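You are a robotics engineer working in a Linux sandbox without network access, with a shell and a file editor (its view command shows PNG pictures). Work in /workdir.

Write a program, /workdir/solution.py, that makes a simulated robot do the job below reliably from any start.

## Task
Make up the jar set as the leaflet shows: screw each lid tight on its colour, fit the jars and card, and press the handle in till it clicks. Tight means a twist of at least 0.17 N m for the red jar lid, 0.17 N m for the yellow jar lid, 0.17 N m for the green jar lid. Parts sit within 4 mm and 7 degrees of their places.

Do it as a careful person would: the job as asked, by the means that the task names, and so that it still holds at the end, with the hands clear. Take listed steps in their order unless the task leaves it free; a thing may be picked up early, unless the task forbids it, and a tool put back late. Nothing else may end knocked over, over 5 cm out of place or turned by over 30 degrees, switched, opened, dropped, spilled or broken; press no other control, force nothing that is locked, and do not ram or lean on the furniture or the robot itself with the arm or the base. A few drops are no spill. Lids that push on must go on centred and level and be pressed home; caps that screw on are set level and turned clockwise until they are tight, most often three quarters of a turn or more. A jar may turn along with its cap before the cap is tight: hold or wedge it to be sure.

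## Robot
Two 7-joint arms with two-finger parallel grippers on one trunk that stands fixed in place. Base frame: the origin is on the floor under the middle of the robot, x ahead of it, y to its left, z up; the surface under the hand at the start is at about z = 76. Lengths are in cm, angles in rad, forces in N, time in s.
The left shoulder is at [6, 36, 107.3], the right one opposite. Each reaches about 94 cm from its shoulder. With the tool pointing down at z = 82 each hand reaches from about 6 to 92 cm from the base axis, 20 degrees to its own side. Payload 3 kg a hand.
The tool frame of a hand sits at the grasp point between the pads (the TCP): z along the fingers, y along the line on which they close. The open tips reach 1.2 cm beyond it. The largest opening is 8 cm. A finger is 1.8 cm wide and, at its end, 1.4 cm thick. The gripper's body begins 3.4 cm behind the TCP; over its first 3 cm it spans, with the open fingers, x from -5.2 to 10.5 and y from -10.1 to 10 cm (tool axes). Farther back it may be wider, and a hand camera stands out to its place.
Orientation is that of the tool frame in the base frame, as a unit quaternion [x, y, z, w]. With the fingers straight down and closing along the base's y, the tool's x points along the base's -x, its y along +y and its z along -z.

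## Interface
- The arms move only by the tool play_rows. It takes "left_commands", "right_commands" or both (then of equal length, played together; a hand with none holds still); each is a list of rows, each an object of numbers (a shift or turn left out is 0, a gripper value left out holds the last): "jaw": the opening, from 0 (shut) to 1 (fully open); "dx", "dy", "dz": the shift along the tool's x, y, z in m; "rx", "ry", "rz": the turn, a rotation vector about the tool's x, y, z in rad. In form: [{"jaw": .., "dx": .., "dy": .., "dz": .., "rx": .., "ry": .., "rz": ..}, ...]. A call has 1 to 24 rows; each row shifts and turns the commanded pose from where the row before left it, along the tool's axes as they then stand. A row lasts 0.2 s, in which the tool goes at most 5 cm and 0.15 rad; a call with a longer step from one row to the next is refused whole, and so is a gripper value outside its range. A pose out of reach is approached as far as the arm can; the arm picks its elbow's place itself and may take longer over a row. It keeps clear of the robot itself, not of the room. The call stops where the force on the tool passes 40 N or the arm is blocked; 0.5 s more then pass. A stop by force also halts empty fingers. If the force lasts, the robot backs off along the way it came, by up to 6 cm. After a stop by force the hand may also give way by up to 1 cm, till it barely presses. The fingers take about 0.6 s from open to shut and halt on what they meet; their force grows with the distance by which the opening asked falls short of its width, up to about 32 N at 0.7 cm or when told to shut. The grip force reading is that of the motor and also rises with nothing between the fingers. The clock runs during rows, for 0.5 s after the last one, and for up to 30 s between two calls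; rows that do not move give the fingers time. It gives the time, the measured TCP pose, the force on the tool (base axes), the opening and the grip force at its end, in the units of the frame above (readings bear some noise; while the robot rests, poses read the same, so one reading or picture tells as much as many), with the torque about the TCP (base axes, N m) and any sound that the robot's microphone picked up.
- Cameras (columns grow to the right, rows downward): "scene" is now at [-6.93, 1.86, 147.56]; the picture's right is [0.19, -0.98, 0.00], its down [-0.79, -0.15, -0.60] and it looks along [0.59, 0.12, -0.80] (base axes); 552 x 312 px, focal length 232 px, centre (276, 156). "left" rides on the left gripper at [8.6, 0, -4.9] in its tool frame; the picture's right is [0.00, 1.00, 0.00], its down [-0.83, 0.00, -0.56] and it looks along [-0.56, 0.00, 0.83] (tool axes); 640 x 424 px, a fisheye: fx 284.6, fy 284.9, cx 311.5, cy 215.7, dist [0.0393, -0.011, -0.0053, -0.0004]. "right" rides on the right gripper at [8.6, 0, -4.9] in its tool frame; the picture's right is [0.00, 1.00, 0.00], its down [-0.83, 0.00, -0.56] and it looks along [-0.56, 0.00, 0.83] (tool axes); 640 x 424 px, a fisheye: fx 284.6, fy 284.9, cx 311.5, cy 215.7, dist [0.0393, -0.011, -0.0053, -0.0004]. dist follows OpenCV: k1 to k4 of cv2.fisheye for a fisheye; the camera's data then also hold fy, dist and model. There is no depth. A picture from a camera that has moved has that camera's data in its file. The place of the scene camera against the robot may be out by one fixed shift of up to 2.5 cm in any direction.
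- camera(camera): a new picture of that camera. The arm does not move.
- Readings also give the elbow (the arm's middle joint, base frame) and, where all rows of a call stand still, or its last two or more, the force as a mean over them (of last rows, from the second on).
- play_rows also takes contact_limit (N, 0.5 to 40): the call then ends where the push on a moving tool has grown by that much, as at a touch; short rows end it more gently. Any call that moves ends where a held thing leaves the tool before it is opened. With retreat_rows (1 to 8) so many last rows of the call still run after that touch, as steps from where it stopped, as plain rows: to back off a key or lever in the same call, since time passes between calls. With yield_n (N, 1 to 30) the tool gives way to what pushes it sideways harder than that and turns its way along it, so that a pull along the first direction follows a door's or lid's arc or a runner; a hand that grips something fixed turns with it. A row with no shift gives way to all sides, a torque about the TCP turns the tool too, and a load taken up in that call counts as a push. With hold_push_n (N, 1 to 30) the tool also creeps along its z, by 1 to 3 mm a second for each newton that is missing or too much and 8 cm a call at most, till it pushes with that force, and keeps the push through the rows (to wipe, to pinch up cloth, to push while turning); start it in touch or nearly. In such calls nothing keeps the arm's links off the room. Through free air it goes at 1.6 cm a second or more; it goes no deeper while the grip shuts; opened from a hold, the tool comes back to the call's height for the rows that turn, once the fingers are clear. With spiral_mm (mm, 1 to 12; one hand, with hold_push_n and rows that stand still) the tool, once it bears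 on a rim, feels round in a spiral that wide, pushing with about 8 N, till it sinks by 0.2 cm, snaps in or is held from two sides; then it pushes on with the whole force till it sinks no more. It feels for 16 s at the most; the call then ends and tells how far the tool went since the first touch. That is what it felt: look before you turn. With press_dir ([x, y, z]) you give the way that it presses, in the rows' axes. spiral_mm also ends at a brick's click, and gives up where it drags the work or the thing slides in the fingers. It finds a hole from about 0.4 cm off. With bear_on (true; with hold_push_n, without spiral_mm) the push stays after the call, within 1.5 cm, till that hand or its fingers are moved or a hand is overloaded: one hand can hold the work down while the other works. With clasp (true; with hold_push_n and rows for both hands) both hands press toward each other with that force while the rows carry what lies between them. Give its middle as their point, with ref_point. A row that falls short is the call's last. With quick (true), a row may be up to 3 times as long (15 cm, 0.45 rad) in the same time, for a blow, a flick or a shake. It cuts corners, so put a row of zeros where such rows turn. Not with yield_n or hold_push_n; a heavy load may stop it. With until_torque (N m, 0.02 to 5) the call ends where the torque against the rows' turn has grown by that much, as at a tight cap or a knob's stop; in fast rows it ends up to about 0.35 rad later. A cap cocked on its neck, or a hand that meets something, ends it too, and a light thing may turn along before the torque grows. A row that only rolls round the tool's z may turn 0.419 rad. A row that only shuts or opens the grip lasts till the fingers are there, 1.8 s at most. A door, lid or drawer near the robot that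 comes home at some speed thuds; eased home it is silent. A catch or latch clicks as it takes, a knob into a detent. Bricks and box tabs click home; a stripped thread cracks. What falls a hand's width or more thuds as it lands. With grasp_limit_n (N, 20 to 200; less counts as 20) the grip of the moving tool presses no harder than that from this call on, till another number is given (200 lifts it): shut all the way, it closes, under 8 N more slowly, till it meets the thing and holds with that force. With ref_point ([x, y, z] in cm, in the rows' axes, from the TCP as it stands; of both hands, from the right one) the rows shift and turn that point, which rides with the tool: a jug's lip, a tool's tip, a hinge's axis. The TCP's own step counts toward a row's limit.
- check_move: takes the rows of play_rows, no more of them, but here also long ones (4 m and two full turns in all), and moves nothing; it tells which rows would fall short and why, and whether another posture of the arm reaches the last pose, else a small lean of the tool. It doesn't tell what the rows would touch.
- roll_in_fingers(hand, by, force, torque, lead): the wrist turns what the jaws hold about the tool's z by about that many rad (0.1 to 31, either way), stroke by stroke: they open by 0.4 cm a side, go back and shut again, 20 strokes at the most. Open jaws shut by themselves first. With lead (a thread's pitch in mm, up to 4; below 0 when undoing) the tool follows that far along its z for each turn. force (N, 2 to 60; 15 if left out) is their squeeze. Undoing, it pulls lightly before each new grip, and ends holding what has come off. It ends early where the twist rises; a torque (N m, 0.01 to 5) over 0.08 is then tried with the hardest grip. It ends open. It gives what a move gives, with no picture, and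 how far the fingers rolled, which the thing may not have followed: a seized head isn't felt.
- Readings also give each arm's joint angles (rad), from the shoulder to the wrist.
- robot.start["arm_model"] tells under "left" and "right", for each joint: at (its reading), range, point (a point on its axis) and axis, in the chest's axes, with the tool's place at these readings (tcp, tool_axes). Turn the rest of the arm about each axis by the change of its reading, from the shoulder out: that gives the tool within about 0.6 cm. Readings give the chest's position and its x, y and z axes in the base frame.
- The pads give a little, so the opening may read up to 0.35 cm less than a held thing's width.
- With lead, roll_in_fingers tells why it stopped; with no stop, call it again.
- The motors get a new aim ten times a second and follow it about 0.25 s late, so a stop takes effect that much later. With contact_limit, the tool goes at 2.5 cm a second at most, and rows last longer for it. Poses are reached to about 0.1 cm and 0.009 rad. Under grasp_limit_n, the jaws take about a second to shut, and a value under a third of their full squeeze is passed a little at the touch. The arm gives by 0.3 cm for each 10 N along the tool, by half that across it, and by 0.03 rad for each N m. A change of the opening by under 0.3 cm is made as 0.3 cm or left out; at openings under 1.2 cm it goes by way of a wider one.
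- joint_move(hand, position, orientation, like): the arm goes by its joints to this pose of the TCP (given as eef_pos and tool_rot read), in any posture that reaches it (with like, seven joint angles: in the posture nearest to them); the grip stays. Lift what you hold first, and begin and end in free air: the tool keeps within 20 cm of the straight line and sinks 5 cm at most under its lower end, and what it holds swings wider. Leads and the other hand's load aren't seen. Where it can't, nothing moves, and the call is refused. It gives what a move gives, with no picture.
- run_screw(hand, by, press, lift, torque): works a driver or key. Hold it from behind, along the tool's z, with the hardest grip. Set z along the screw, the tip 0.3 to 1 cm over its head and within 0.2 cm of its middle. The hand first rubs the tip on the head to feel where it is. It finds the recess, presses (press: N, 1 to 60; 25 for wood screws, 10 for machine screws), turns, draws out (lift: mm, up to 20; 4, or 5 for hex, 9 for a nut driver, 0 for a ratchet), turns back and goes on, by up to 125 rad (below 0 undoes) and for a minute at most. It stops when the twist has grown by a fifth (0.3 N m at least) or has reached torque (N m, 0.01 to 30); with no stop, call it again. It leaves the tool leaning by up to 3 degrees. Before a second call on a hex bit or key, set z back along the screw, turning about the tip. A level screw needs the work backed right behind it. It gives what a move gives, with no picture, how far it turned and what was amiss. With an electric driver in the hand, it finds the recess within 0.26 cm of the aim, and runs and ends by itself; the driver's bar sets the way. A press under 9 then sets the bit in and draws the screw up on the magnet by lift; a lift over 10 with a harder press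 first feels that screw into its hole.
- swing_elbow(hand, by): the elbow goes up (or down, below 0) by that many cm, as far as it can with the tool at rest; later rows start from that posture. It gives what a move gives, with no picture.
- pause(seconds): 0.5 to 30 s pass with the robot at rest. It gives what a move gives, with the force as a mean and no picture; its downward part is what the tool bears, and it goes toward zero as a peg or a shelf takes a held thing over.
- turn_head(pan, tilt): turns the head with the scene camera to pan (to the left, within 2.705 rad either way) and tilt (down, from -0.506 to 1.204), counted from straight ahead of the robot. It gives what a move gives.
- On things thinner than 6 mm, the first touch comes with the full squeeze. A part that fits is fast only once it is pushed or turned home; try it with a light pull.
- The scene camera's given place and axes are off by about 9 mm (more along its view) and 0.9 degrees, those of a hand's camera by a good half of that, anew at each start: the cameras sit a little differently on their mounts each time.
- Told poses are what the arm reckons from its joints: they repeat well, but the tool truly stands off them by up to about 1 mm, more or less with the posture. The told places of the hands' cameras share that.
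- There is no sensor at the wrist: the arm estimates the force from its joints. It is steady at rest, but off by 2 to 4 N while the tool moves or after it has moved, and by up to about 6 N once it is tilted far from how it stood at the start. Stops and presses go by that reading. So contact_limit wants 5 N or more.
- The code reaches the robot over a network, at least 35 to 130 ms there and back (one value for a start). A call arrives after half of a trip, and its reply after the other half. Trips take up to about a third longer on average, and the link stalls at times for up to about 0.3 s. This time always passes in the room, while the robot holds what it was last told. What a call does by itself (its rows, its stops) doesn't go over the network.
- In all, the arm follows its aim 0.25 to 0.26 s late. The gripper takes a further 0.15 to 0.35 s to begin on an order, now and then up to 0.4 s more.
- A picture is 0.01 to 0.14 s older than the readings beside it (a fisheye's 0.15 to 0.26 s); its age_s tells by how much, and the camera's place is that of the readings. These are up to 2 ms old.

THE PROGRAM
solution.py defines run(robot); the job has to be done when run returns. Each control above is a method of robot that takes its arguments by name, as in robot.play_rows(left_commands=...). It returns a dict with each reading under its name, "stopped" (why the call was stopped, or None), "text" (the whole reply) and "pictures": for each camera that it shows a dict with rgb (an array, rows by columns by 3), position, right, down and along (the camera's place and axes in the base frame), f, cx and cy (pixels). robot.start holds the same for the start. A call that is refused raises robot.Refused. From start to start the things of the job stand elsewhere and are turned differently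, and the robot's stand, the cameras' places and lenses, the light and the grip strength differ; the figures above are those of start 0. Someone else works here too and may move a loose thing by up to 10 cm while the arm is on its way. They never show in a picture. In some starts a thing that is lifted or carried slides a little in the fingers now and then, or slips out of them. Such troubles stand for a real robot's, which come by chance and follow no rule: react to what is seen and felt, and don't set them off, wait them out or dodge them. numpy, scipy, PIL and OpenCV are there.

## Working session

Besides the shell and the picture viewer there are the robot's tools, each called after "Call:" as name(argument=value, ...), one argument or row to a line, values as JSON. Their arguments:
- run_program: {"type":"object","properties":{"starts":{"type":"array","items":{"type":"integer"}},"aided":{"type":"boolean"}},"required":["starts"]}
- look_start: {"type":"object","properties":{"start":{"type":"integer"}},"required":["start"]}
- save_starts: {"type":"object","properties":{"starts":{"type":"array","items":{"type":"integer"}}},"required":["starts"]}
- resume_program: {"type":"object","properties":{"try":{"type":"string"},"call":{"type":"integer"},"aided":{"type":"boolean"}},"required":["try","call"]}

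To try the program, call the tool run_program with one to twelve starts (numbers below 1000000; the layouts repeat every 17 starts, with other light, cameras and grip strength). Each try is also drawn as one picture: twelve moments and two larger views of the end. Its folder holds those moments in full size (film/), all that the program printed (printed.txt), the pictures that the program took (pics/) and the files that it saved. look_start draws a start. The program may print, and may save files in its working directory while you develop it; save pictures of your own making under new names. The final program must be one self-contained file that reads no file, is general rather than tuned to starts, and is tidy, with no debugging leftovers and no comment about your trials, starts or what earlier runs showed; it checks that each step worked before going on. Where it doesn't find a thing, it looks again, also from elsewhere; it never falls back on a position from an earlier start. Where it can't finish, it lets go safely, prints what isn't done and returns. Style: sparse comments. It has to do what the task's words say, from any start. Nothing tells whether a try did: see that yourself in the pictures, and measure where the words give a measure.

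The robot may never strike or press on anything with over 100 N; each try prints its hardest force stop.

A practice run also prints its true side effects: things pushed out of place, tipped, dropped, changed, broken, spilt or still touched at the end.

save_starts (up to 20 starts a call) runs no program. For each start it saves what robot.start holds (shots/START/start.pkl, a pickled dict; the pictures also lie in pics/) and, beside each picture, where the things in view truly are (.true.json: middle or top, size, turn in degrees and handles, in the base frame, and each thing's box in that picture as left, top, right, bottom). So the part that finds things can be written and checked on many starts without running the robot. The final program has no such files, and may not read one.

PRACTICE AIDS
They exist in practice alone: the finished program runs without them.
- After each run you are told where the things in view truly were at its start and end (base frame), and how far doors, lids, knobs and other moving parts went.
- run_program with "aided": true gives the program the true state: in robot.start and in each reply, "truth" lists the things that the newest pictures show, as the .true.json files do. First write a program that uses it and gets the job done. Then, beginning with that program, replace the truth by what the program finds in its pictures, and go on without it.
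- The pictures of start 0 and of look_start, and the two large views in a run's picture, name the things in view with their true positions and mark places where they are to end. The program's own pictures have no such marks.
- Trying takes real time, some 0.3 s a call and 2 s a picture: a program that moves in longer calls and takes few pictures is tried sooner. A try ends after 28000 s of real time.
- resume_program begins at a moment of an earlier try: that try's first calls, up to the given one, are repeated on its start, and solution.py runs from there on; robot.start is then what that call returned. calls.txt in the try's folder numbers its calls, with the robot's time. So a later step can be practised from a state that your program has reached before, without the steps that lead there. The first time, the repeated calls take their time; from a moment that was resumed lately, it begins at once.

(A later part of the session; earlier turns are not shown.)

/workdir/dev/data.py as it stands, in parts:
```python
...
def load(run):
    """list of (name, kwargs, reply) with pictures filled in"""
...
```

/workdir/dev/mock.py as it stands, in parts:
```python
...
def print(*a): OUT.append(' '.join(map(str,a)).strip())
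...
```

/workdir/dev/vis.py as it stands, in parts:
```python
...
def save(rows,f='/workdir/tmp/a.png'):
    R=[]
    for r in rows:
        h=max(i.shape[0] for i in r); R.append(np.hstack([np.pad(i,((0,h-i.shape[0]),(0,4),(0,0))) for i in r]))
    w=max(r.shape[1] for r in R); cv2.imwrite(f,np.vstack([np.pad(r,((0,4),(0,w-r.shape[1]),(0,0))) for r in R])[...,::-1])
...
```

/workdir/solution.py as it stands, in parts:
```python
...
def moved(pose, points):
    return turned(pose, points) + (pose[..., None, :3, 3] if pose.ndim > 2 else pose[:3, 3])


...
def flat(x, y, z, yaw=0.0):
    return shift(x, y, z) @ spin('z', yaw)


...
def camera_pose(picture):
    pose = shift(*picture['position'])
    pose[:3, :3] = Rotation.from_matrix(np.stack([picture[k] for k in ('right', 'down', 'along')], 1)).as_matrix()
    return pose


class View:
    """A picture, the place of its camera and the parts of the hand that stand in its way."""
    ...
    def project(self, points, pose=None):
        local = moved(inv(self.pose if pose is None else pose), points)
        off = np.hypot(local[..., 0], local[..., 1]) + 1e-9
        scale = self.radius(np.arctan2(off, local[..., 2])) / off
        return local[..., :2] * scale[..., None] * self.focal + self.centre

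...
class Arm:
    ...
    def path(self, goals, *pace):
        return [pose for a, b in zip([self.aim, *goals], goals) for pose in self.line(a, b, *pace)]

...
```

View /workdir/runs/067_start9008/film.png

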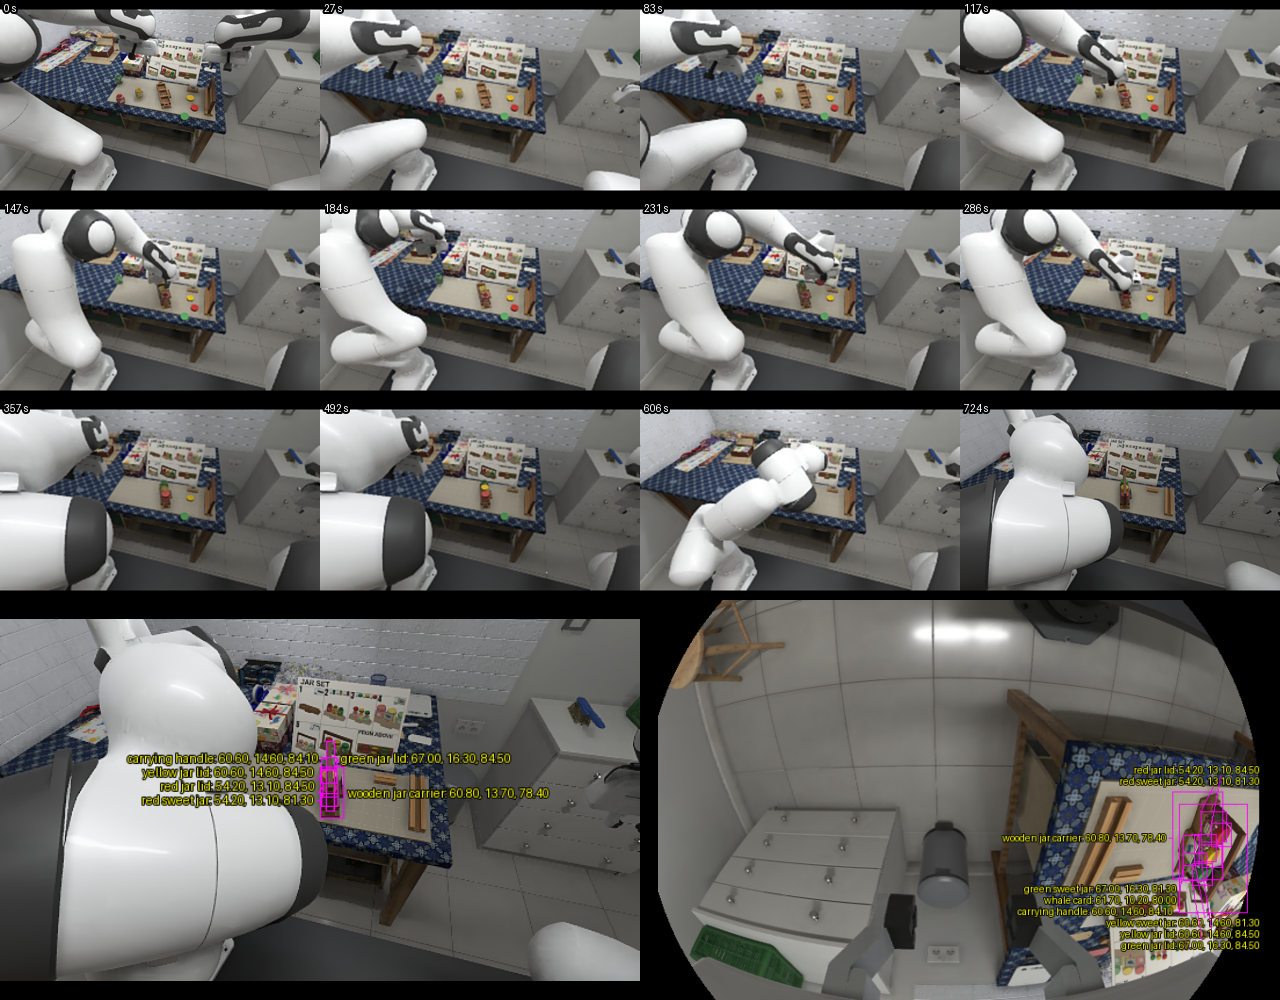

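Call:
run_program(
  starts=[9012,9013,9014,9015,9016,9029,9030,9031,9032,9033,9049,9066],
)

```text
start 9012: the program ran to its end; ended at 694 s after 460 calls; force stops 0; side effects: none; picture: runs/068_start9012/film.png
truly, at the start (base frame, cm): wooden jar carrier middle [68.7, 9.3, 78.4], turned -90.0 degrees; red sweet jar middle [66.9, 33.0, 80.5], turned -155.0 degrees; yellow sweet jar middle [52.9, 27.6, 80.5], turned -63.0 degrees; green sweet jar middle [76.5, 33.8, 80.5], turned -63.0 degrees; whale card middle [75.1, -11.8, 79.7], turned -90.0 degrees; red jar lid middle [57.1, 3.5, 77.7], turned -50.0 degrees; yellow jar lid middle [49.4, 2.7, 77.3], turned -6.0 degrees; green jar lid middle [50.3, -14.9, 77.5], turned -86.0 degrees; carrying handle middle [66.6, -23.2, 83.8], turned 0.0 degrees; handle holder middle [66.6, -23.2, 77.9], turned 0.0 degrees; beige work board middle [65.6, 9.3, 76.4], turned -90.0 degrees; gift with a red bow middle [91.0, 40.7, 85.9], turned -89.0 degrees; slotted block middle [75.1, -11.8, 77.7], turned -90.0 degrees; maroon gift middle [91.1, 40.9, 79.2], turned -91.0 degrees; leaflet middle [91.8, 4.8, 89.3], turned -89.0 degrees
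truly, at the end (base frame, cm): wooden jar carrier middle [68.4, 9.4, 78.4], turned -96.0 degrees; red sweet jar middle [70.0, 15.9, 81.3], turned 170.0 degrees; yellow sweet jar middle [69.3, 9.4, 81.3], turned -98.0 degrees; green sweet jar middle [68.7, 2.8, 81.3], turned 173.0 degrees; whale card middle [64.9, 9.8, 80.0], turned -96.0 degrees; red jar lid middle [70.0, 15.9, 84.5], turned -157.0 degrees; yellow jar lid middle [69.3, 9.4, 84.5], turned -108.0 degrees; green jar lid middle [68.7, 2.8, 84.5], turned 157.0 degrees; carrying handle middle [69.3, 9.3, 84.1], turned 84.0 degrees
The set is made up.

start 9013: the program ran to its end; ended at 684 s after 462 calls; force stops 0; side effects: none; picture: runs/068_start9013/film.png
truly, at the start (base frame, cm): wooden jar carrier middle [46.0, 17.8, 78.4], turned 167.0 degrees; red sweet jar middle [37.4, 40.8, 80.5], turned 87.0 degrees; yellow sweet jar middle [42.4, 33.2, 80.5], turned 75.0 degrees; green sweet jar middle [57.9, 40.2, 80.5], turned 50.0 degrees; whale card middle [59.1, -3.7, 79.7], turned -90.0 degrees; red jar lid middle [34.3, 1.4, 77.5], turned 42.0 degrees; yellow jar lid middle [55.7, 29.3, 77.7], turned 32.0 degrees; green jar lid middle [46.7, -0.2, 77.7], turned -101.0 degrees; carrying handle middle [50.5, -15.1, 83.8], turned 0.0 degrees; beige work board middle [49.8, 17.4, 76.4], turned -90.0 degrees; handle holder middle [50.5, -15.1, 77.9], turned 0.0 degrees; slotted block middle [59.1, -3.7, 77.7], turned -90.0 degrees; leaflet middle [76.3, 11.7, 89.3], turned -89.0 degrees; gift with a red bow middle [76.0, 45.7, 85.9], turned -89.0 degrees
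truly, at the end (base frame, cm): wooden jar carrier middle [46.2, 17.8, 78.4], turned 157.0 degrees; red sweet jar middle [51.9, 14.4, 81.3], turned 65.0 degrees; yellow sweet jar middle [45.8, 17.0, 81.3], turned 65.0 degrees; green sweet jar middle [39.8, 19.5, 81.3], turned -25.0 degrees; whale card middle [47.7, 21.2, 80.0], turned 157.0 degrees; red jar lid middle [51.9, 14.4, 84.5], turned -14.0 degrees; yellow jar lid middle [45.8, 17.0, 84.5], turned -70.0 degrees; green jar lid middle [39.8, 19.5, 84.5], turned -177.0 degrees; carrying handle middle [45.9, 17.0, 84.1], turned -23.0 degrees; beige work board middle [49.8, 17.3, 76.4], turned -90.0 degrees
truly, parts that move: upper blank right front tab turns from 90 (shut) to 0 (open) degrees: -0 at the start, -0 to -0 on the way, -0 at the end
The set is made up.

start 9014: the program ran to its end; ended at 748 s after 510 calls; force stops 0; side effects: none; picture: runs/068_start9014/film.png
truly, at the start (base frame, cm): wooden jar carrier middle [68.1, 15.6, 78.4], turned -89.0 degrees; red sweet jar middle [64.4, 45.6, 80.5], turned 16.0 degrees; yellow sweet jar middle [52.0, 9.7, 80.5], turned 101.0 degrees; green sweet jar middle [53.6, 25.9, 80.5], turned 74.0 degrees; whale card middle [74.9, -5.2, 79.7], turned -89.0 degrees; red jar lid middle [53.4, -9.0, 77.7], turned 98.0 degrees; yellow jar lid middle [68.5, -1.9, 77.7], turned 13.0 degrees; green jar lid middle [59.2, -1.4, 77.7], turned -71.0 degrees; carrying handle middle [66.6, -16.9, 83.8], turned 1.0 degrees; handle holder middle [66.6, -16.9, 77.9], turned 1.0 degrees; beige work board middle [65.0, 15.6, 76.4], turned -89.0 degrees; slotted block middle [74.9, -5.2, 77.7], turned -89.0 degrees
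truly, at the end (base frame, cm): wooden jar carrier middle [68.0, 15.9, 78.4], turned -93.0 degrees; red sweet jar middle [69.3, 22.4, 81.3], turned -6.0 degrees; yellow sweet jar middle [68.9, 15.8, 81.3], turned 85.0 degrees; green sweet jar middle [68.5, 9.3, 81.3], turned 84.0 degrees; whale card middle [64.4, 16.2, 80.0], turned -93.0 degrees; red jar lid middle [69.3, 22.4, 84.5], turned 39.0 degrees; yellow jar lid middle [68.9, 15.8, 84.5], turned -80.0 degrees; green jar lid middle [68.5, 9.3, 84.5], turned -140.0 degrees; carrying handle middle [68.9, 15.8, 84.1], turned 87.0 degrees
truly, parts that move: upper blank right front tab turns from 90 (shut) to 0 (open) degrees: -0 at the start, -0 to -0 on the way, -0 at the end
red jar: it slipped from the fingers
red jar: it slipped from the fingers
The set is made up.

start 9015: the program ran to its end; ended at 749 s after 495 calls; force stops 0; side effects: none; picture: runs/068_start9015/film.png
truly, at the start (base frame, cm): wooden jar carrier middle [69.9, 16.9, 78.4], turned -5.0 degrees; red sweet jar middle [60.9, 58.8, 78.5], turned -156.0 degrees; yellow sweet jar middle [62.8, 29.3, 80.5], turned 36.0 degrees; green sweet jar middle [76.9, 34.2, 80.5], turned -138.0 degrees; whale card middle [80.0, -5.0, 79.7], turned -90.0 degrees; red jar lid middle [60.0, 5.4, 77.7], turned 175.0 degrees; yellow jar lid middle [68.9, 0.0, 77.7], turned 36.0 degrees; green jar lid middle [54.5, -8.4, 77.4], turned 35.0 degrees; carrying handle middle [71.5, -16.5, 83.8], turned 0.0 degrees; handle holder middle [71.5, -16.5, 77.9], turned 0.0 degrees; slotted block middle [80.0, -5.0, 77.7], turned -90.0 degrees; beige work board middle [70.5, 16.0, 76.4], turned -90.0 degrees
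truly, at the end (base frame, cm): wooden jar carrier middle [69.9, 9.3, 78.4], turned -8.0 degrees; red sweet jar middle [63.4, 11.2, 81.3], turned 77.0 degrees; yellow sweet jar middle [70.0, 10.3, 81.3], turned 81.0 degrees; green sweet jar middle [76.5, 9.5, 81.3], turned 171.0 degrees; whale card middle [69.4, 5.9, 80.0], turned -8.0 degrees; red jar lid middle [63.4, 11.2, 84.5], turned 96.0 degrees; yellow jar lid middle [70.0, 10.3, 84.5], turned -39.0 degrees; green jar lid middle [76.5, 9.5, 84.5], turned -20.0 degrees; carrying handle middle [70.0, 10.3, 84.1], turned -8.0 degrees
truly, parts that move: lower blank right front tab turns from 90 (shut) to 0 (open) degrees: -0 at the start, -0 to -0 on the way, -0 at the end; upper blank right front tab turns from 90 (shut) to 0 (open) degrees: -0 at the start, -0 to -0 on the way, -0 at the end
The set is made up.

start 9016: the program ran to its end; ended at 673 s after 466 calls; force stops 0; side effects: none; picture: runs/068_start9016/film.png
truly, at the start (base frame, cm): wooden jar carrier middle [51.0, 10.4, 78.4], turned -11.0 degrees; red sweet jar middle [54.2, 30.3, 80.5], turned -97.0 degrees; yellow sweet jar middle [64.4, 35.2, 80.5], turned 125.0 degrees; green sweet jar middle [60.8, 49.9, 80.5], turned -168.0 degrees; whale card middle [64.7, -7.9, 79.7], turned -90.0 degrees; red jar lid middle [46.1, -12.2, 77.7], turned 92.0 degrees; yellow jar lid middle [39.4, -2.4, 77.4], turned -66.0 degrees; green jar lid middle [51.7, -0.9, 77.7], turned 87.0 degrees; carrying handle middle [56.1, -19.3, 83.8], turned 0.0 degrees; slotted block middle [64.7, -7.9, 77.7], turned -90.0 degrees; handle holder middle [56.1, -19.3, 77.9], turned 0.0 degrees; gift with a red bow middle [81.0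, 40.7, 85.9], turned -89.0 degrees; leaflet middle [82.5, 5.8, 89.3], turned -91.0 degrees; beige work board middle [55.3, 13.2, 76.4], turned -90.0 degrees; maroon gift middle [81.1, 40.9, 79.2], turned -91.0 degrees
truly, at the end (base frame, cm): wooden jar carrier middle [50.7, 9.8, 78.4], turned -22.0 degrees; red sweet jar middle [44.9, 13.2, 81.3], turned -114.0 degrees; yellow sweet jar middle [51.1, 10.7, 81.3], turned 64.0 degrees; green sweet jar middle [57.2, 8.2, 81.3], turned 156.0 degrees; whale card middle [49.4, 6.5, 80.0], turned -22.0 degrees; red jar lid middle [44.9, 13.2, 84.5], turned 117.0 degrees; yellow jar lid middle [51.1, 10.7, 84.5], turned -134.0 degrees; green jar lid middle [57.2, 8.2, 84.5], turned 103.0 degrees; carrying handle middle [51.1, 10.7, 84.1], turned -22.0 degrees
truly, parts that move: upper blank right front tab turns from 90 (shut) to 0 (open) degrees: -0 at the start, -0 to -0 on the way, -0 at the end; lower blank right front tab turns from 90 (shut) to 0 (open) degrees: -0 at the start, -0 to -0 on the way, -0 at the end
The set is made up.

start 9029: the program ran to its end; ended at 682 s after 478 calls; force stops 0; side effects: none; picture: runs/068_start9029/film.png
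truly, at the start (base frame, cm): wooden jar carrier middle [68.7, 9.3, 78.4], turned -90.0 degrees; red sweet jar middle [66.9, 33.0, 80.5], turned -155.0 degrees; yellow sweet jar middle [52.9, 27.6, 80.5], turned -63.0 degrees; green sweet jar middle [76.5, 33.8, 80.5], turned -63.0 degrees; whale card middle [75.1, -11.8, 79.7], turned -90.0 degrees; red jar lid middle [57.1, 3.5, 77.7], turned -50.0 degrees; yellow jar lid middle [49.4, 2.7, 77.3], turned -6.0 degrees; green jar lid middle [50.3, -14.9, 77.5], turned -86.0 degrees; carrying handle middle [66.6, -23.2, 83.8], turned 0.0 degrees; handle holder middle [66.6, -23.2, 77.9], turned 0.0 degrees; beige work board middle [65.6, 9.3, 76.4], turned -90.0 degrees; slotted block middle [75.1, -11.8, 77.7], turned -90.0 degrees
truly, at the end (base frame, cm): wooden jar carrier middle [70.4, 9.2, 78.4], turned -112.0 degrees; red sweet jar middle [73.7, 15.1, 81.3], turned 158.0 degrees; yellow sweet jar middle [71.2, 8.9, 81.3], turned -113.0 degrees; green sweet jar middle [68.9, 2.8, 81.3], turned 157.0 degrees; whale card middle [67.1, 10.5, 80.0], turned -112.0 degrees; red jar lid middle [73.7, 15.1, 84.5], turned -175.0 degrees; yellow jar lid middle [71.2, 8.9, 84.5], turned -126.0 degrees; green jar lid middle [68.9, 2.8, 84.5], turned 146.0 degrees; carrying handle middle [71.3, 8.9, 84.1], turned 68.0 degrees
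The set is made up.

start 9030: the program ran to its end; ended at 862 s after 540 calls; force stops 0; side effects: none; picture: runs/068_start9030/film.png
truly, at the start (base frame, cm): wooden jar carrier middle [46.0, 17.8, 78.4], turned 167.0 degrees; red sweet jar middle [37.4, 40.8, 80.5], turned 87.0 degrees; yellow sweet jar middle [42.4, 33.2, 80.5], turned 75.0 degrees; green sweet jar middle [57.9, 40.2, 80.5], turned 50.0 degrees; whale card middle [59.1, -3.7, 79.7], turned -90.0 degrees; red jar lid middle [34.3, 1.4, 77.5], turned 42.0 degrees; yellow jar lid middle [55.7, 29.3, 77.7], turned 32.0 degrees; green jar lid middle [46.7, -0.2, 77.7], turned -101.0 degrees; carrying handle middle [50.5, -15.1, 83.8], turned 0.0 degrees; handle holder middle [50.5, -15.1, 77.9], turned 0.0 degrees; slotted block middle [59.1, -3.7, 77.7], turned -90.0 degrees; gift with a red bow middle [76.0, 45.7, 85.9], turned -89.0 degrees; beige work board middle [49.8, 17.4, 76.4], turned -90.0 degrees; leaflet middle [76.3, 11.7, 89.3], turned -89.0 degrees; maroon gift middle [76.1, 45.9, 79.2], turned -91.0 degrees
truly, at the end (base frame, cm): wooden jar carrier middle [46.3, 18.4, 78.4], turned 162.0 degrees; red sweet jar middle [52.3, 15.3, 81.3], turned 71.0 degrees; yellow sweet jar middle [46.1, 17.4, 81.3], turned 72.0 degrees; green sweet jar middle [39.8, 19.5, 81.3], turned -19.0 degrees; whale card middle [47.4, 21.7, 80.0], turned -18.0 degrees; red jar lid middle [52.3, 15.3, 84.5], turned -10.0 degrees; yellow jar lid middle [46.1, 17.4, 84.5], turned -69.0 degrees; green jar lid middle [39.8, 19.5, 84.5], turned -177.0 degrees; carrying handle middle [46.0, 17.5, 84.1], turned -18.0 degrees; beige work board middle [49.8, 17.3, 76.4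], turned -90.0 degrees
truly, parts that move: upper blank right front tab turns from 90 (shut) to 0 (open) degrees: -0 at the start, -0 to -0 on the way, -0 at the end
card: it slipped from the fingers
The set is made up.

start 9031: the program ran to its end; ended at 701 s after 491 calls; force stops 0; side effects: none; picture: runs/068_start9031/film.png
truly, at the start (base frame, cm): wooden jar carrier middle [68.1, 15.6, 78.4], turned -89.0 degrees; red sweet jar middle [64.4, 45.6, 80.5], turned 16.0 degrees; yellow sweet jar middle [52.0, 9.7, 80.5], turned 101.0 degrees; green sweet jar middle [53.6, 25.9, 80.5], turned 74.0 degrees; whale card middle [74.9, -5.2, 79.7], turned -89.0 degrees; red jar lid middle [53.4, -9.0, 77.7], turned 98.0 degrees; yellow jar lid middle [68.5, -1.9, 77.7], turned 13.0 degrees; green jar lid middle [59.2, -1.4, 77.7], turned -71.0 degrees; carrying handle middle [66.6, -16.9, 83.8], turned 1.0 degrees; beige work board middle [65.0, 15.6, 76.4], turned -89.0 degrees; handle holder middle [66.6, -16.9, 77.9], turned 1.0 degrees; slotted block middle [74.9, -5.2, 77.7], turned -89.0 degrees; leaflet middle [91.5, 11.1, 89.3], turned -90.0 degrees
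truly, at the end (base frame, cm): wooden jar carrier middle [68.7, 15.7, 78.4], turned -96.0 degrees; red sweet jar middle [70.4, 22.2, 81.3], turned -7.0 degrees; yellow sweet jar middle [69.7, 15.6, 81.3], turned 81.0 degrees; green sweet jar middle [69.0, 9.0, 81.3], turned 82.0 degrees; whale card middle [65.3, 16.1, 80.0], turned -96.0 degrees; red jar lid middle [70.4, 22.2, 84.5], turned 34.0 degrees; yellow jar lid middle [69.7, 15.6, 84.5], turned -81.0 degrees; green jar lid middle [69.0, 9.0, 84.5], turned -142.0 degrees; carrying handle middle [69.7, 15.6, 84.1], turned 84.0 degrees
truly, parts that move: upper blank right front tab turns from 90 (shut) to 0 (open) degrees: -0 at the start, -0 to -0 on the way, -0 at the end
green jar: it slipped from the fingers
The set is made up.

start 9032: the program ran to its end; ended at 813 s after 547 calls; force stops 0; side effects: none; picture: runs/068_start9032/film.png
truly, at the start (base frame, cm): wooden jar carrier middle [69.9, 16.9, 78.4], turned -5.0 degrees; red sweet jar middle [60.9, 58.8, 78.5], turned -156.0 degrees; yellow sweet jar middle [62.8, 29.3, 80.5], turned 36.0 degrees; green sweet jar middle [76.9, 34.2, 80.5], turned -138.0 degrees; whale card middle [80.0, -5.0, 79.7], turned -90.0 degrees; red jar lid middle [60.0, 5.4, 77.7], turned 175.0 degrees; yellow jar lid middle [68.9, 0.0, 77.7], turned 36.0 degrees; green jar lid middle [54.5, -8.4, 77.4], turned 35.0 degrees; carrying handle middle [71.5, -16.5, 83.8], turned 0.0 degrees; handle holder middle [71.5, -16.5, 77.9], turned 0.0 degrees; beige work board middle [70.5, 16.0, 76.4], turned -90.0 degrees; slotted block middle [80.0, -5.0, 77.7], turned -90.0 degrees
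truly, at the end (base frame, cm): wooden jar carrier middle [67.3, 12.6, 78.4], turned 9.0 degrees; red sweet jar middle [60.6, 12.5, 81.3], turned 97.0 degrees; yellow sweet jar middle [67.1, 13.6, 81.3], turned 95.0 degrees; green sweet jar middle [73.6, 14.7, 81.3], turned -172.0 degrees; whale card middle [67.8, 9.1, 80.0], turned 9.0 degrees; red jar lid middle [60.6, 12.5, 84.5], turned 113.0 degrees; yellow jar lid middle [67.1, 13.6, 84.5], turned -23.0 degrees; green jar lid middle [73.6, 14.7, 84.5], turned -22.0 degrees; carrying handle middle [67.1, 13.6, 84.1], turned 9.0 degrees
truly, parts that move: lower blank right front tab turns from 90 (shut) to 0 (open) degrees: -0 at the start, -0 to -0 on the way, -0 at the end; upper blank right front tab turns from 90 (shut) to 0 (open) degrees: -0 at the start, -0 to -0 on the way, -0 at the end
green lid: it slipped from the fingers
The set is made up.

start 9033: the program ran to its end; ended at 701 s after 482 calls; force stops 0; side effects: none; picture: runs/068_start9033/film.png
truly, at the start (base frame, cm): wooden jar carrier middle [51.0, 10.4, 78.4], turned -11.0 degrees; red sweet jar middle [54.2, 30.3, 80.5], turned -97.0 degrees; yellow sweet jar middle [64.4, 35.2, 80.5], turned 125.0 degrees; green sweet jar middle [60.8, 49.9, 80.5], turned -168.0 degrees; whale card middle [64.7, -7.9, 79.7], turned -90.0 degrees; red jar lid middle [46.1, -12.2, 77.7], turned 92.0 degrees; yellow jar lid middle [39.4, -2.4, 77.4], turned -66.0 degrees; green jar lid middle [51.7, -0.9, 77.7], turned 87.0 degrees; carrying handle middle [56.1, -19.3, 83.8], turned 0.0 degrees; handle holder middle [56.1, -19.3, 77.9], turned 0.0 degrees; gift with a red bow middle [81.0, 40.7, 85.9], turned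 -89.0 degrees; slotted block middle [64.7, -7.9, 77.7], turned -90.0 degrees; maroon gift middle [81.1, 40.9, 79.2], turned -91.0 degrees; beige work board middle [55.3, 13.2, 76.4], turned -90.0 degrees; leaflet middle [82.5, 5.8, 89.3], turned -91.0 degrees
truly, at the end (base frame, cm): wooden jar carrier middle [51.3, 10.6, 78.4], turned -23.0 degrees; red sweet jar middle [45.6, 14.1, 81.3], turned -115.0 degrees; yellow sweet jar middle [51.7, 11.6, 81.3], turned 65.0 degrees; green sweet jar middle [57.7, 9.0, 81.3], turned 155.0 degrees; whale card middle [49.9, 7.4, 80.0], turned -23.0 degrees; red jar lid middle [45.6, 14.1, 84.5], turned 109.0 degrees; yellow jar lid middle [51.7, 11.6, 84.5], turned -134.0 degrees; green jar lid middle [57.7, 9.0, 84.5], turned 96.0 degrees; carrying handle middle [51.7, 11.5, 84.1], turned -23.0 degrees
truly, parts that move: upper blank right front tab turns from 90 (shut) to 0 (open) degrees: -0 at the start, -0 to -0 on the way, -0 at the end; lower blank right front tab turns from 90 (shut) to 0 (open) degrees: -0 at the start, -0 to -0 on the way, -0 at the end
red jar: the red jar is not where it was seen
The set is made up.

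start 9049: the program ran to its end; ended at 776 s after 503 calls; force stops 0; side effects: none; picture: runs/068_start9049/film.png
truly, at the start (base frame, cm): wooden jar carrier middle [69.9, 16.9, 78.4], turned -5.0 degrees; red sweet jar middle [60.9, 58.8, 78.5], turned -156.0 degrees; yellow sweet jar middle [62.8, 29.3, 80.5], turned 36.0 degrees; green sweet jar middle [76.9, 34.2, 80.5], turned -138.0 degrees; whale card middle [80.0, -5.0, 79.7], turned -90.0 degrees; red jar lid middle [60.0, 5.4, 77.7], turned 175.0 degrees; yellow jar lid middle [68.9, 0.0, 77.7], turned 36.0 degrees; green jar lid middle [54.5, -8.4, 77.4], turned 35.0 degrees; carrying handle middle [71.5, -16.5, 83.8], turned 0.0 degrees; handle holder middle [71.5, -16.5, 77.9], turned 0.0 degrees; beige work board middle [70.5, 16.0, 76.4], turned -90.0 degrees; slotted block middle [80.0, -5.0, 77.7], turned -90.0 degrees
truly, at the end (base frame, cm): wooden jar carrier middle [67.2, 13.2, 78.4], turned 11.0 degrees; red sweet jar middle [60.5, 12.7, 81.3], turned 101.0 degrees; yellow sweet jar middle [67.0, 14.1, 81.3], turned 100.0 degrees; green sweet jar middle [73.5, 15.5, 81.3], turned -170.0 degrees; whale card middle [67.8, 9.7, 80.0], turned 12.0 degrees; red jar lid middle [60.5, 12.7, 84.5], turned 119.0 degrees; yellow jar lid middle [67.0, 14.1, 84.5], turned -15.0 degrees; green jar lid middle [73.5, 15.5, 84.5], turned -3.0 degrees; carrying handle middle [67.0, 14.1, 84.1], turned 11.0 degrees
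truly, parts that move: lower blank right front tab turns from 90 (shut) to 0 (open) degrees: -0 at the start, -0 to -0 on the way, -0 at the end; upper blank right front tab turns from 90 (shut) to 0 (open) degrees: -0 at the start, -0 to -0 on the way, -0 at the end
The set is made up.

start 9066: the program ran to its end; ended at 735 s after 494 calls; force stops 0; side effects: none; picture: runs/068_start9066/film.png
truly, at the start (base frame, cm): wooden jar carrier middle [69.9, 16.9, 78.4], turned -5.0 degrees; red sweet jar middle [60.9, 58.8, 78.5], turned -156.0 degrees; yellow sweet jar middle [62.8, 29.3, 80.5], turned 36.0 degrees; green sweet jar middle [76.9, 34.2, 80.5], turned -138.0 degrees; whale card middle [80.0, -5.0, 79.7], turned -90.0 degrees; red jar lid middle [60.0, 5.4, 77.7], turned 175.0 degrees; yellow jar lid middle [68.9, 0.0, 77.7], turned 36.0 degrees; green jar lid middle [54.5, -8.4, 77.4], turned 35.0 degrees; carrying handle middle [71.5, -16.5, 83.8], turned 0.0 degrees; handle holder middle [71.5, -16.5, 77.9], turned 0.0 degrees; slotted block middle [80.0, -5.0, 77.7], turned -90.0 degrees; beige work board middle [70.5, 16.0, 76.4], turned -90.0 degrees
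truly, at the end (base frame, cm): wooden jar carrier middle [67.5, 12.8, 78.4], turned 15.0 degrees; red sweet jar middle [60.8, 12.0, 81.3], turned 105.0 degrees; yellow sweet jar middle [67.2, 13.7, 81.3], turned 101.0 degrees; green sweet jar middle [73.6, 15.4, 81.3], turned -167.0 degrees; whale card middle [68.3, 9.4, 80.0], turned 15.0 degrees; red jar lid middle [60.8, 12.0, 84.5], turned 119.0 degrees; yellow jar lid middle [67.2, 13.7, 84.5], turned -11.0 degrees; green jar lid middle [73.6, 15.4, 84.5], turned 0.0 degrees; carrying handle middle [67.2, 13.7, 84.1], turned 15.0 degrees
truly, parts that move: lower blank right front tab turns from 90 (shut) to 0 (open) degrees: -0 at the start, -0 to -0 on the way, -0 at the end; upper blank right front tab turns from 90 (shut) to 0 (open) degrees: -0 at the start, -0 to -0 on the way, -0 at the end
The set is made up.
```

```bash
cd /workdir && md5sum solution.py && cat > tmp/c1.py <<'E'
import sys,json,glob; sys.path.insert(0,'/workdir/dev')
from refind import *
from PIL import Image
rows=[]
for run,mid,yaw in (('068_start9030',(47.4,21.7,80.0),162),('068_start9013',(47.7,21.2,80.0),157)):
    P=flat(*mid,yaw); xs,zs=np.meshgrid(np.linspace(-4.5,4.5,360),np.linspace(3.5,-3.5,280))
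    pts=moved(P,np.stack([xs,0*xs,zs],-1).reshape(-1,3)); c=[]
    for f in sorted(glob.glob(f'/workdir/runs/{run}/pics/*.png'))[-9:]:
        p=json.load(open(f[:-3]+'json')); p['rgb']=np.array(Image.open(f).convert('RGB')); v=View(p,camera_pose(p))
        way=v.eye-np.array(mid); c.append((-P[:3,1]@way/np.linalg.norm(way)**2,f,v.project(pts).reshape(280,360,2),p['rgb']))
    c.sort(key=lambda t:-t[0]); print([(round(t[0],3),t[1][-14:]) for t in c[:3]])
    rows.append([cv2.remap(t[3],t[2].astype(np.float32),None,cv2.INTER_CUBIC) for t in c[:3]])
save(rows)
E
python3 tmp/c1.py
```

```text
57aaed86d4358d2fce4d874859991fea  solution.py
[(np.float64(0.009), '/545_right.png'), (np.float64(-0.011), '/566_right.png'), (np.float64(-0.012), '/570_right.png')]
[(np.float64(0.021), 's/466_left.png'), (np.float64(0.011), 's/452_left.png'), (np.float64(0.01), 's/470_left.png')]
```

View /workdir/tmp/a.png

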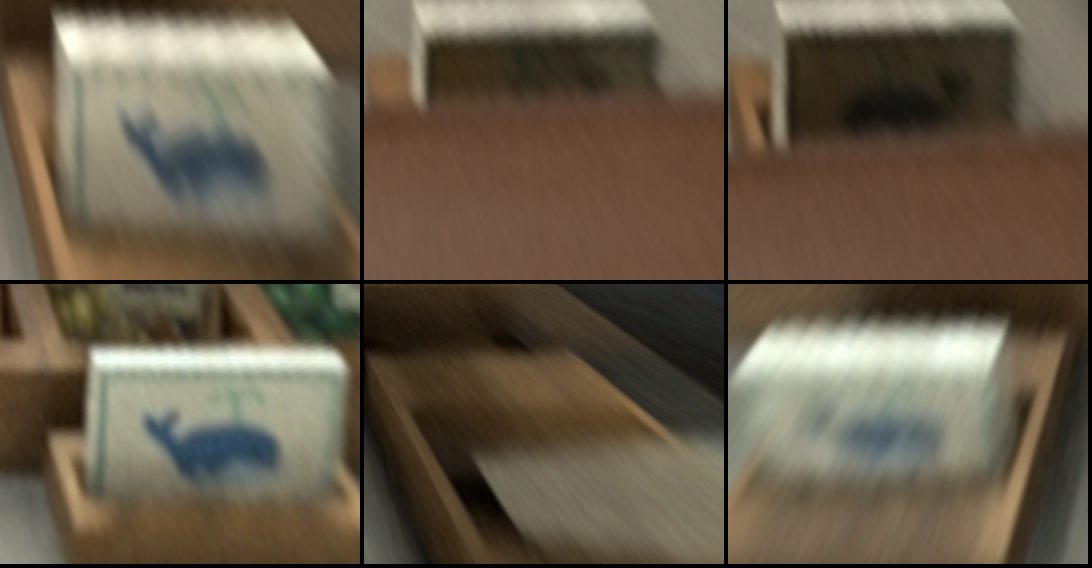

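```bash
cd /workdir && cmp solution.py runs/068_start9066/solution.py && cmp solution.py runs/067_start9000/solution.py && echo same-as-tested; grep -n "^import\|^from\|open(\|pickle\|truth\|#D" solution.py; grep -n "#" solution.py | grep -v -- "-----"; python3 - <<'E'
import ast,re
s=open('/workdir/solution.py').read(); t=ast.parse(s)
names={n.name for n in ast.walk(t) if isinstance(n,(ast.FunctionDef,ast.ClassDef))}|{n.id for n in ast.walk(t) if isinstance(n,ast.Name) and n.id.isupper()}
print('used once:',[n for n in names if len(re.findall(r'\b'+n+r'\b',s))<2 and not n.startswith('__')])
E
grep -c "slipped" runs/06[78]_*/printed.txt | grep -v ":0"; grep -L "The set is made up" runs/06[78]_*/printed.txt; grep -h ":" runs/06[78]_*/printed.txt | sort | uniq -c
```

```text
same-as-tested
5:import copy
6:import itertools
7:import math
9:import cv2
10:import numpy as np
11:from scipy.spatial.transform import Rotation
996:# In the board's frame: what it rests on, the gifts and the leaflet behind it, and the space that loose things may fill.
1184:        # The cloth's blue pattern can pass for the whale, so a loose card has to match well.
1314:            # Seen end-on, a lying jar shows none of its labels.
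1684:            # Once held, the handle hides the sockets.
1763:            # The reading drifts: short of the thread's end, a stop counts only if a fresh grip meets it again.
1792:            # Without the push, the jar turns back with its lid to the middle of its play.
1871:                # Something may have been mistaken for something else: find it all anew.
used once: []
runs/067_start9008/printed.txt:1
runs/068_start9014/printed.txt:2
runs/068_start9030/printed.txt:1
runs/068_start9031/printed.txt:1
runs/068_start9032/printed.txt:1
      1 card: it slipped from the fingers
      2 green jar: it slipped from the fingers
      1 green lid: it slipped from the fingers
      1 green lid: the fingers closed to 0.0 cm
      2 red jar: it slipped from the fingers
      1 red jar: the red jar is not where it was seen
      1 yellow jar: the yellow jar is not where it was seen
      1 yellow lid: the fingers closed to 0.0 cm
```

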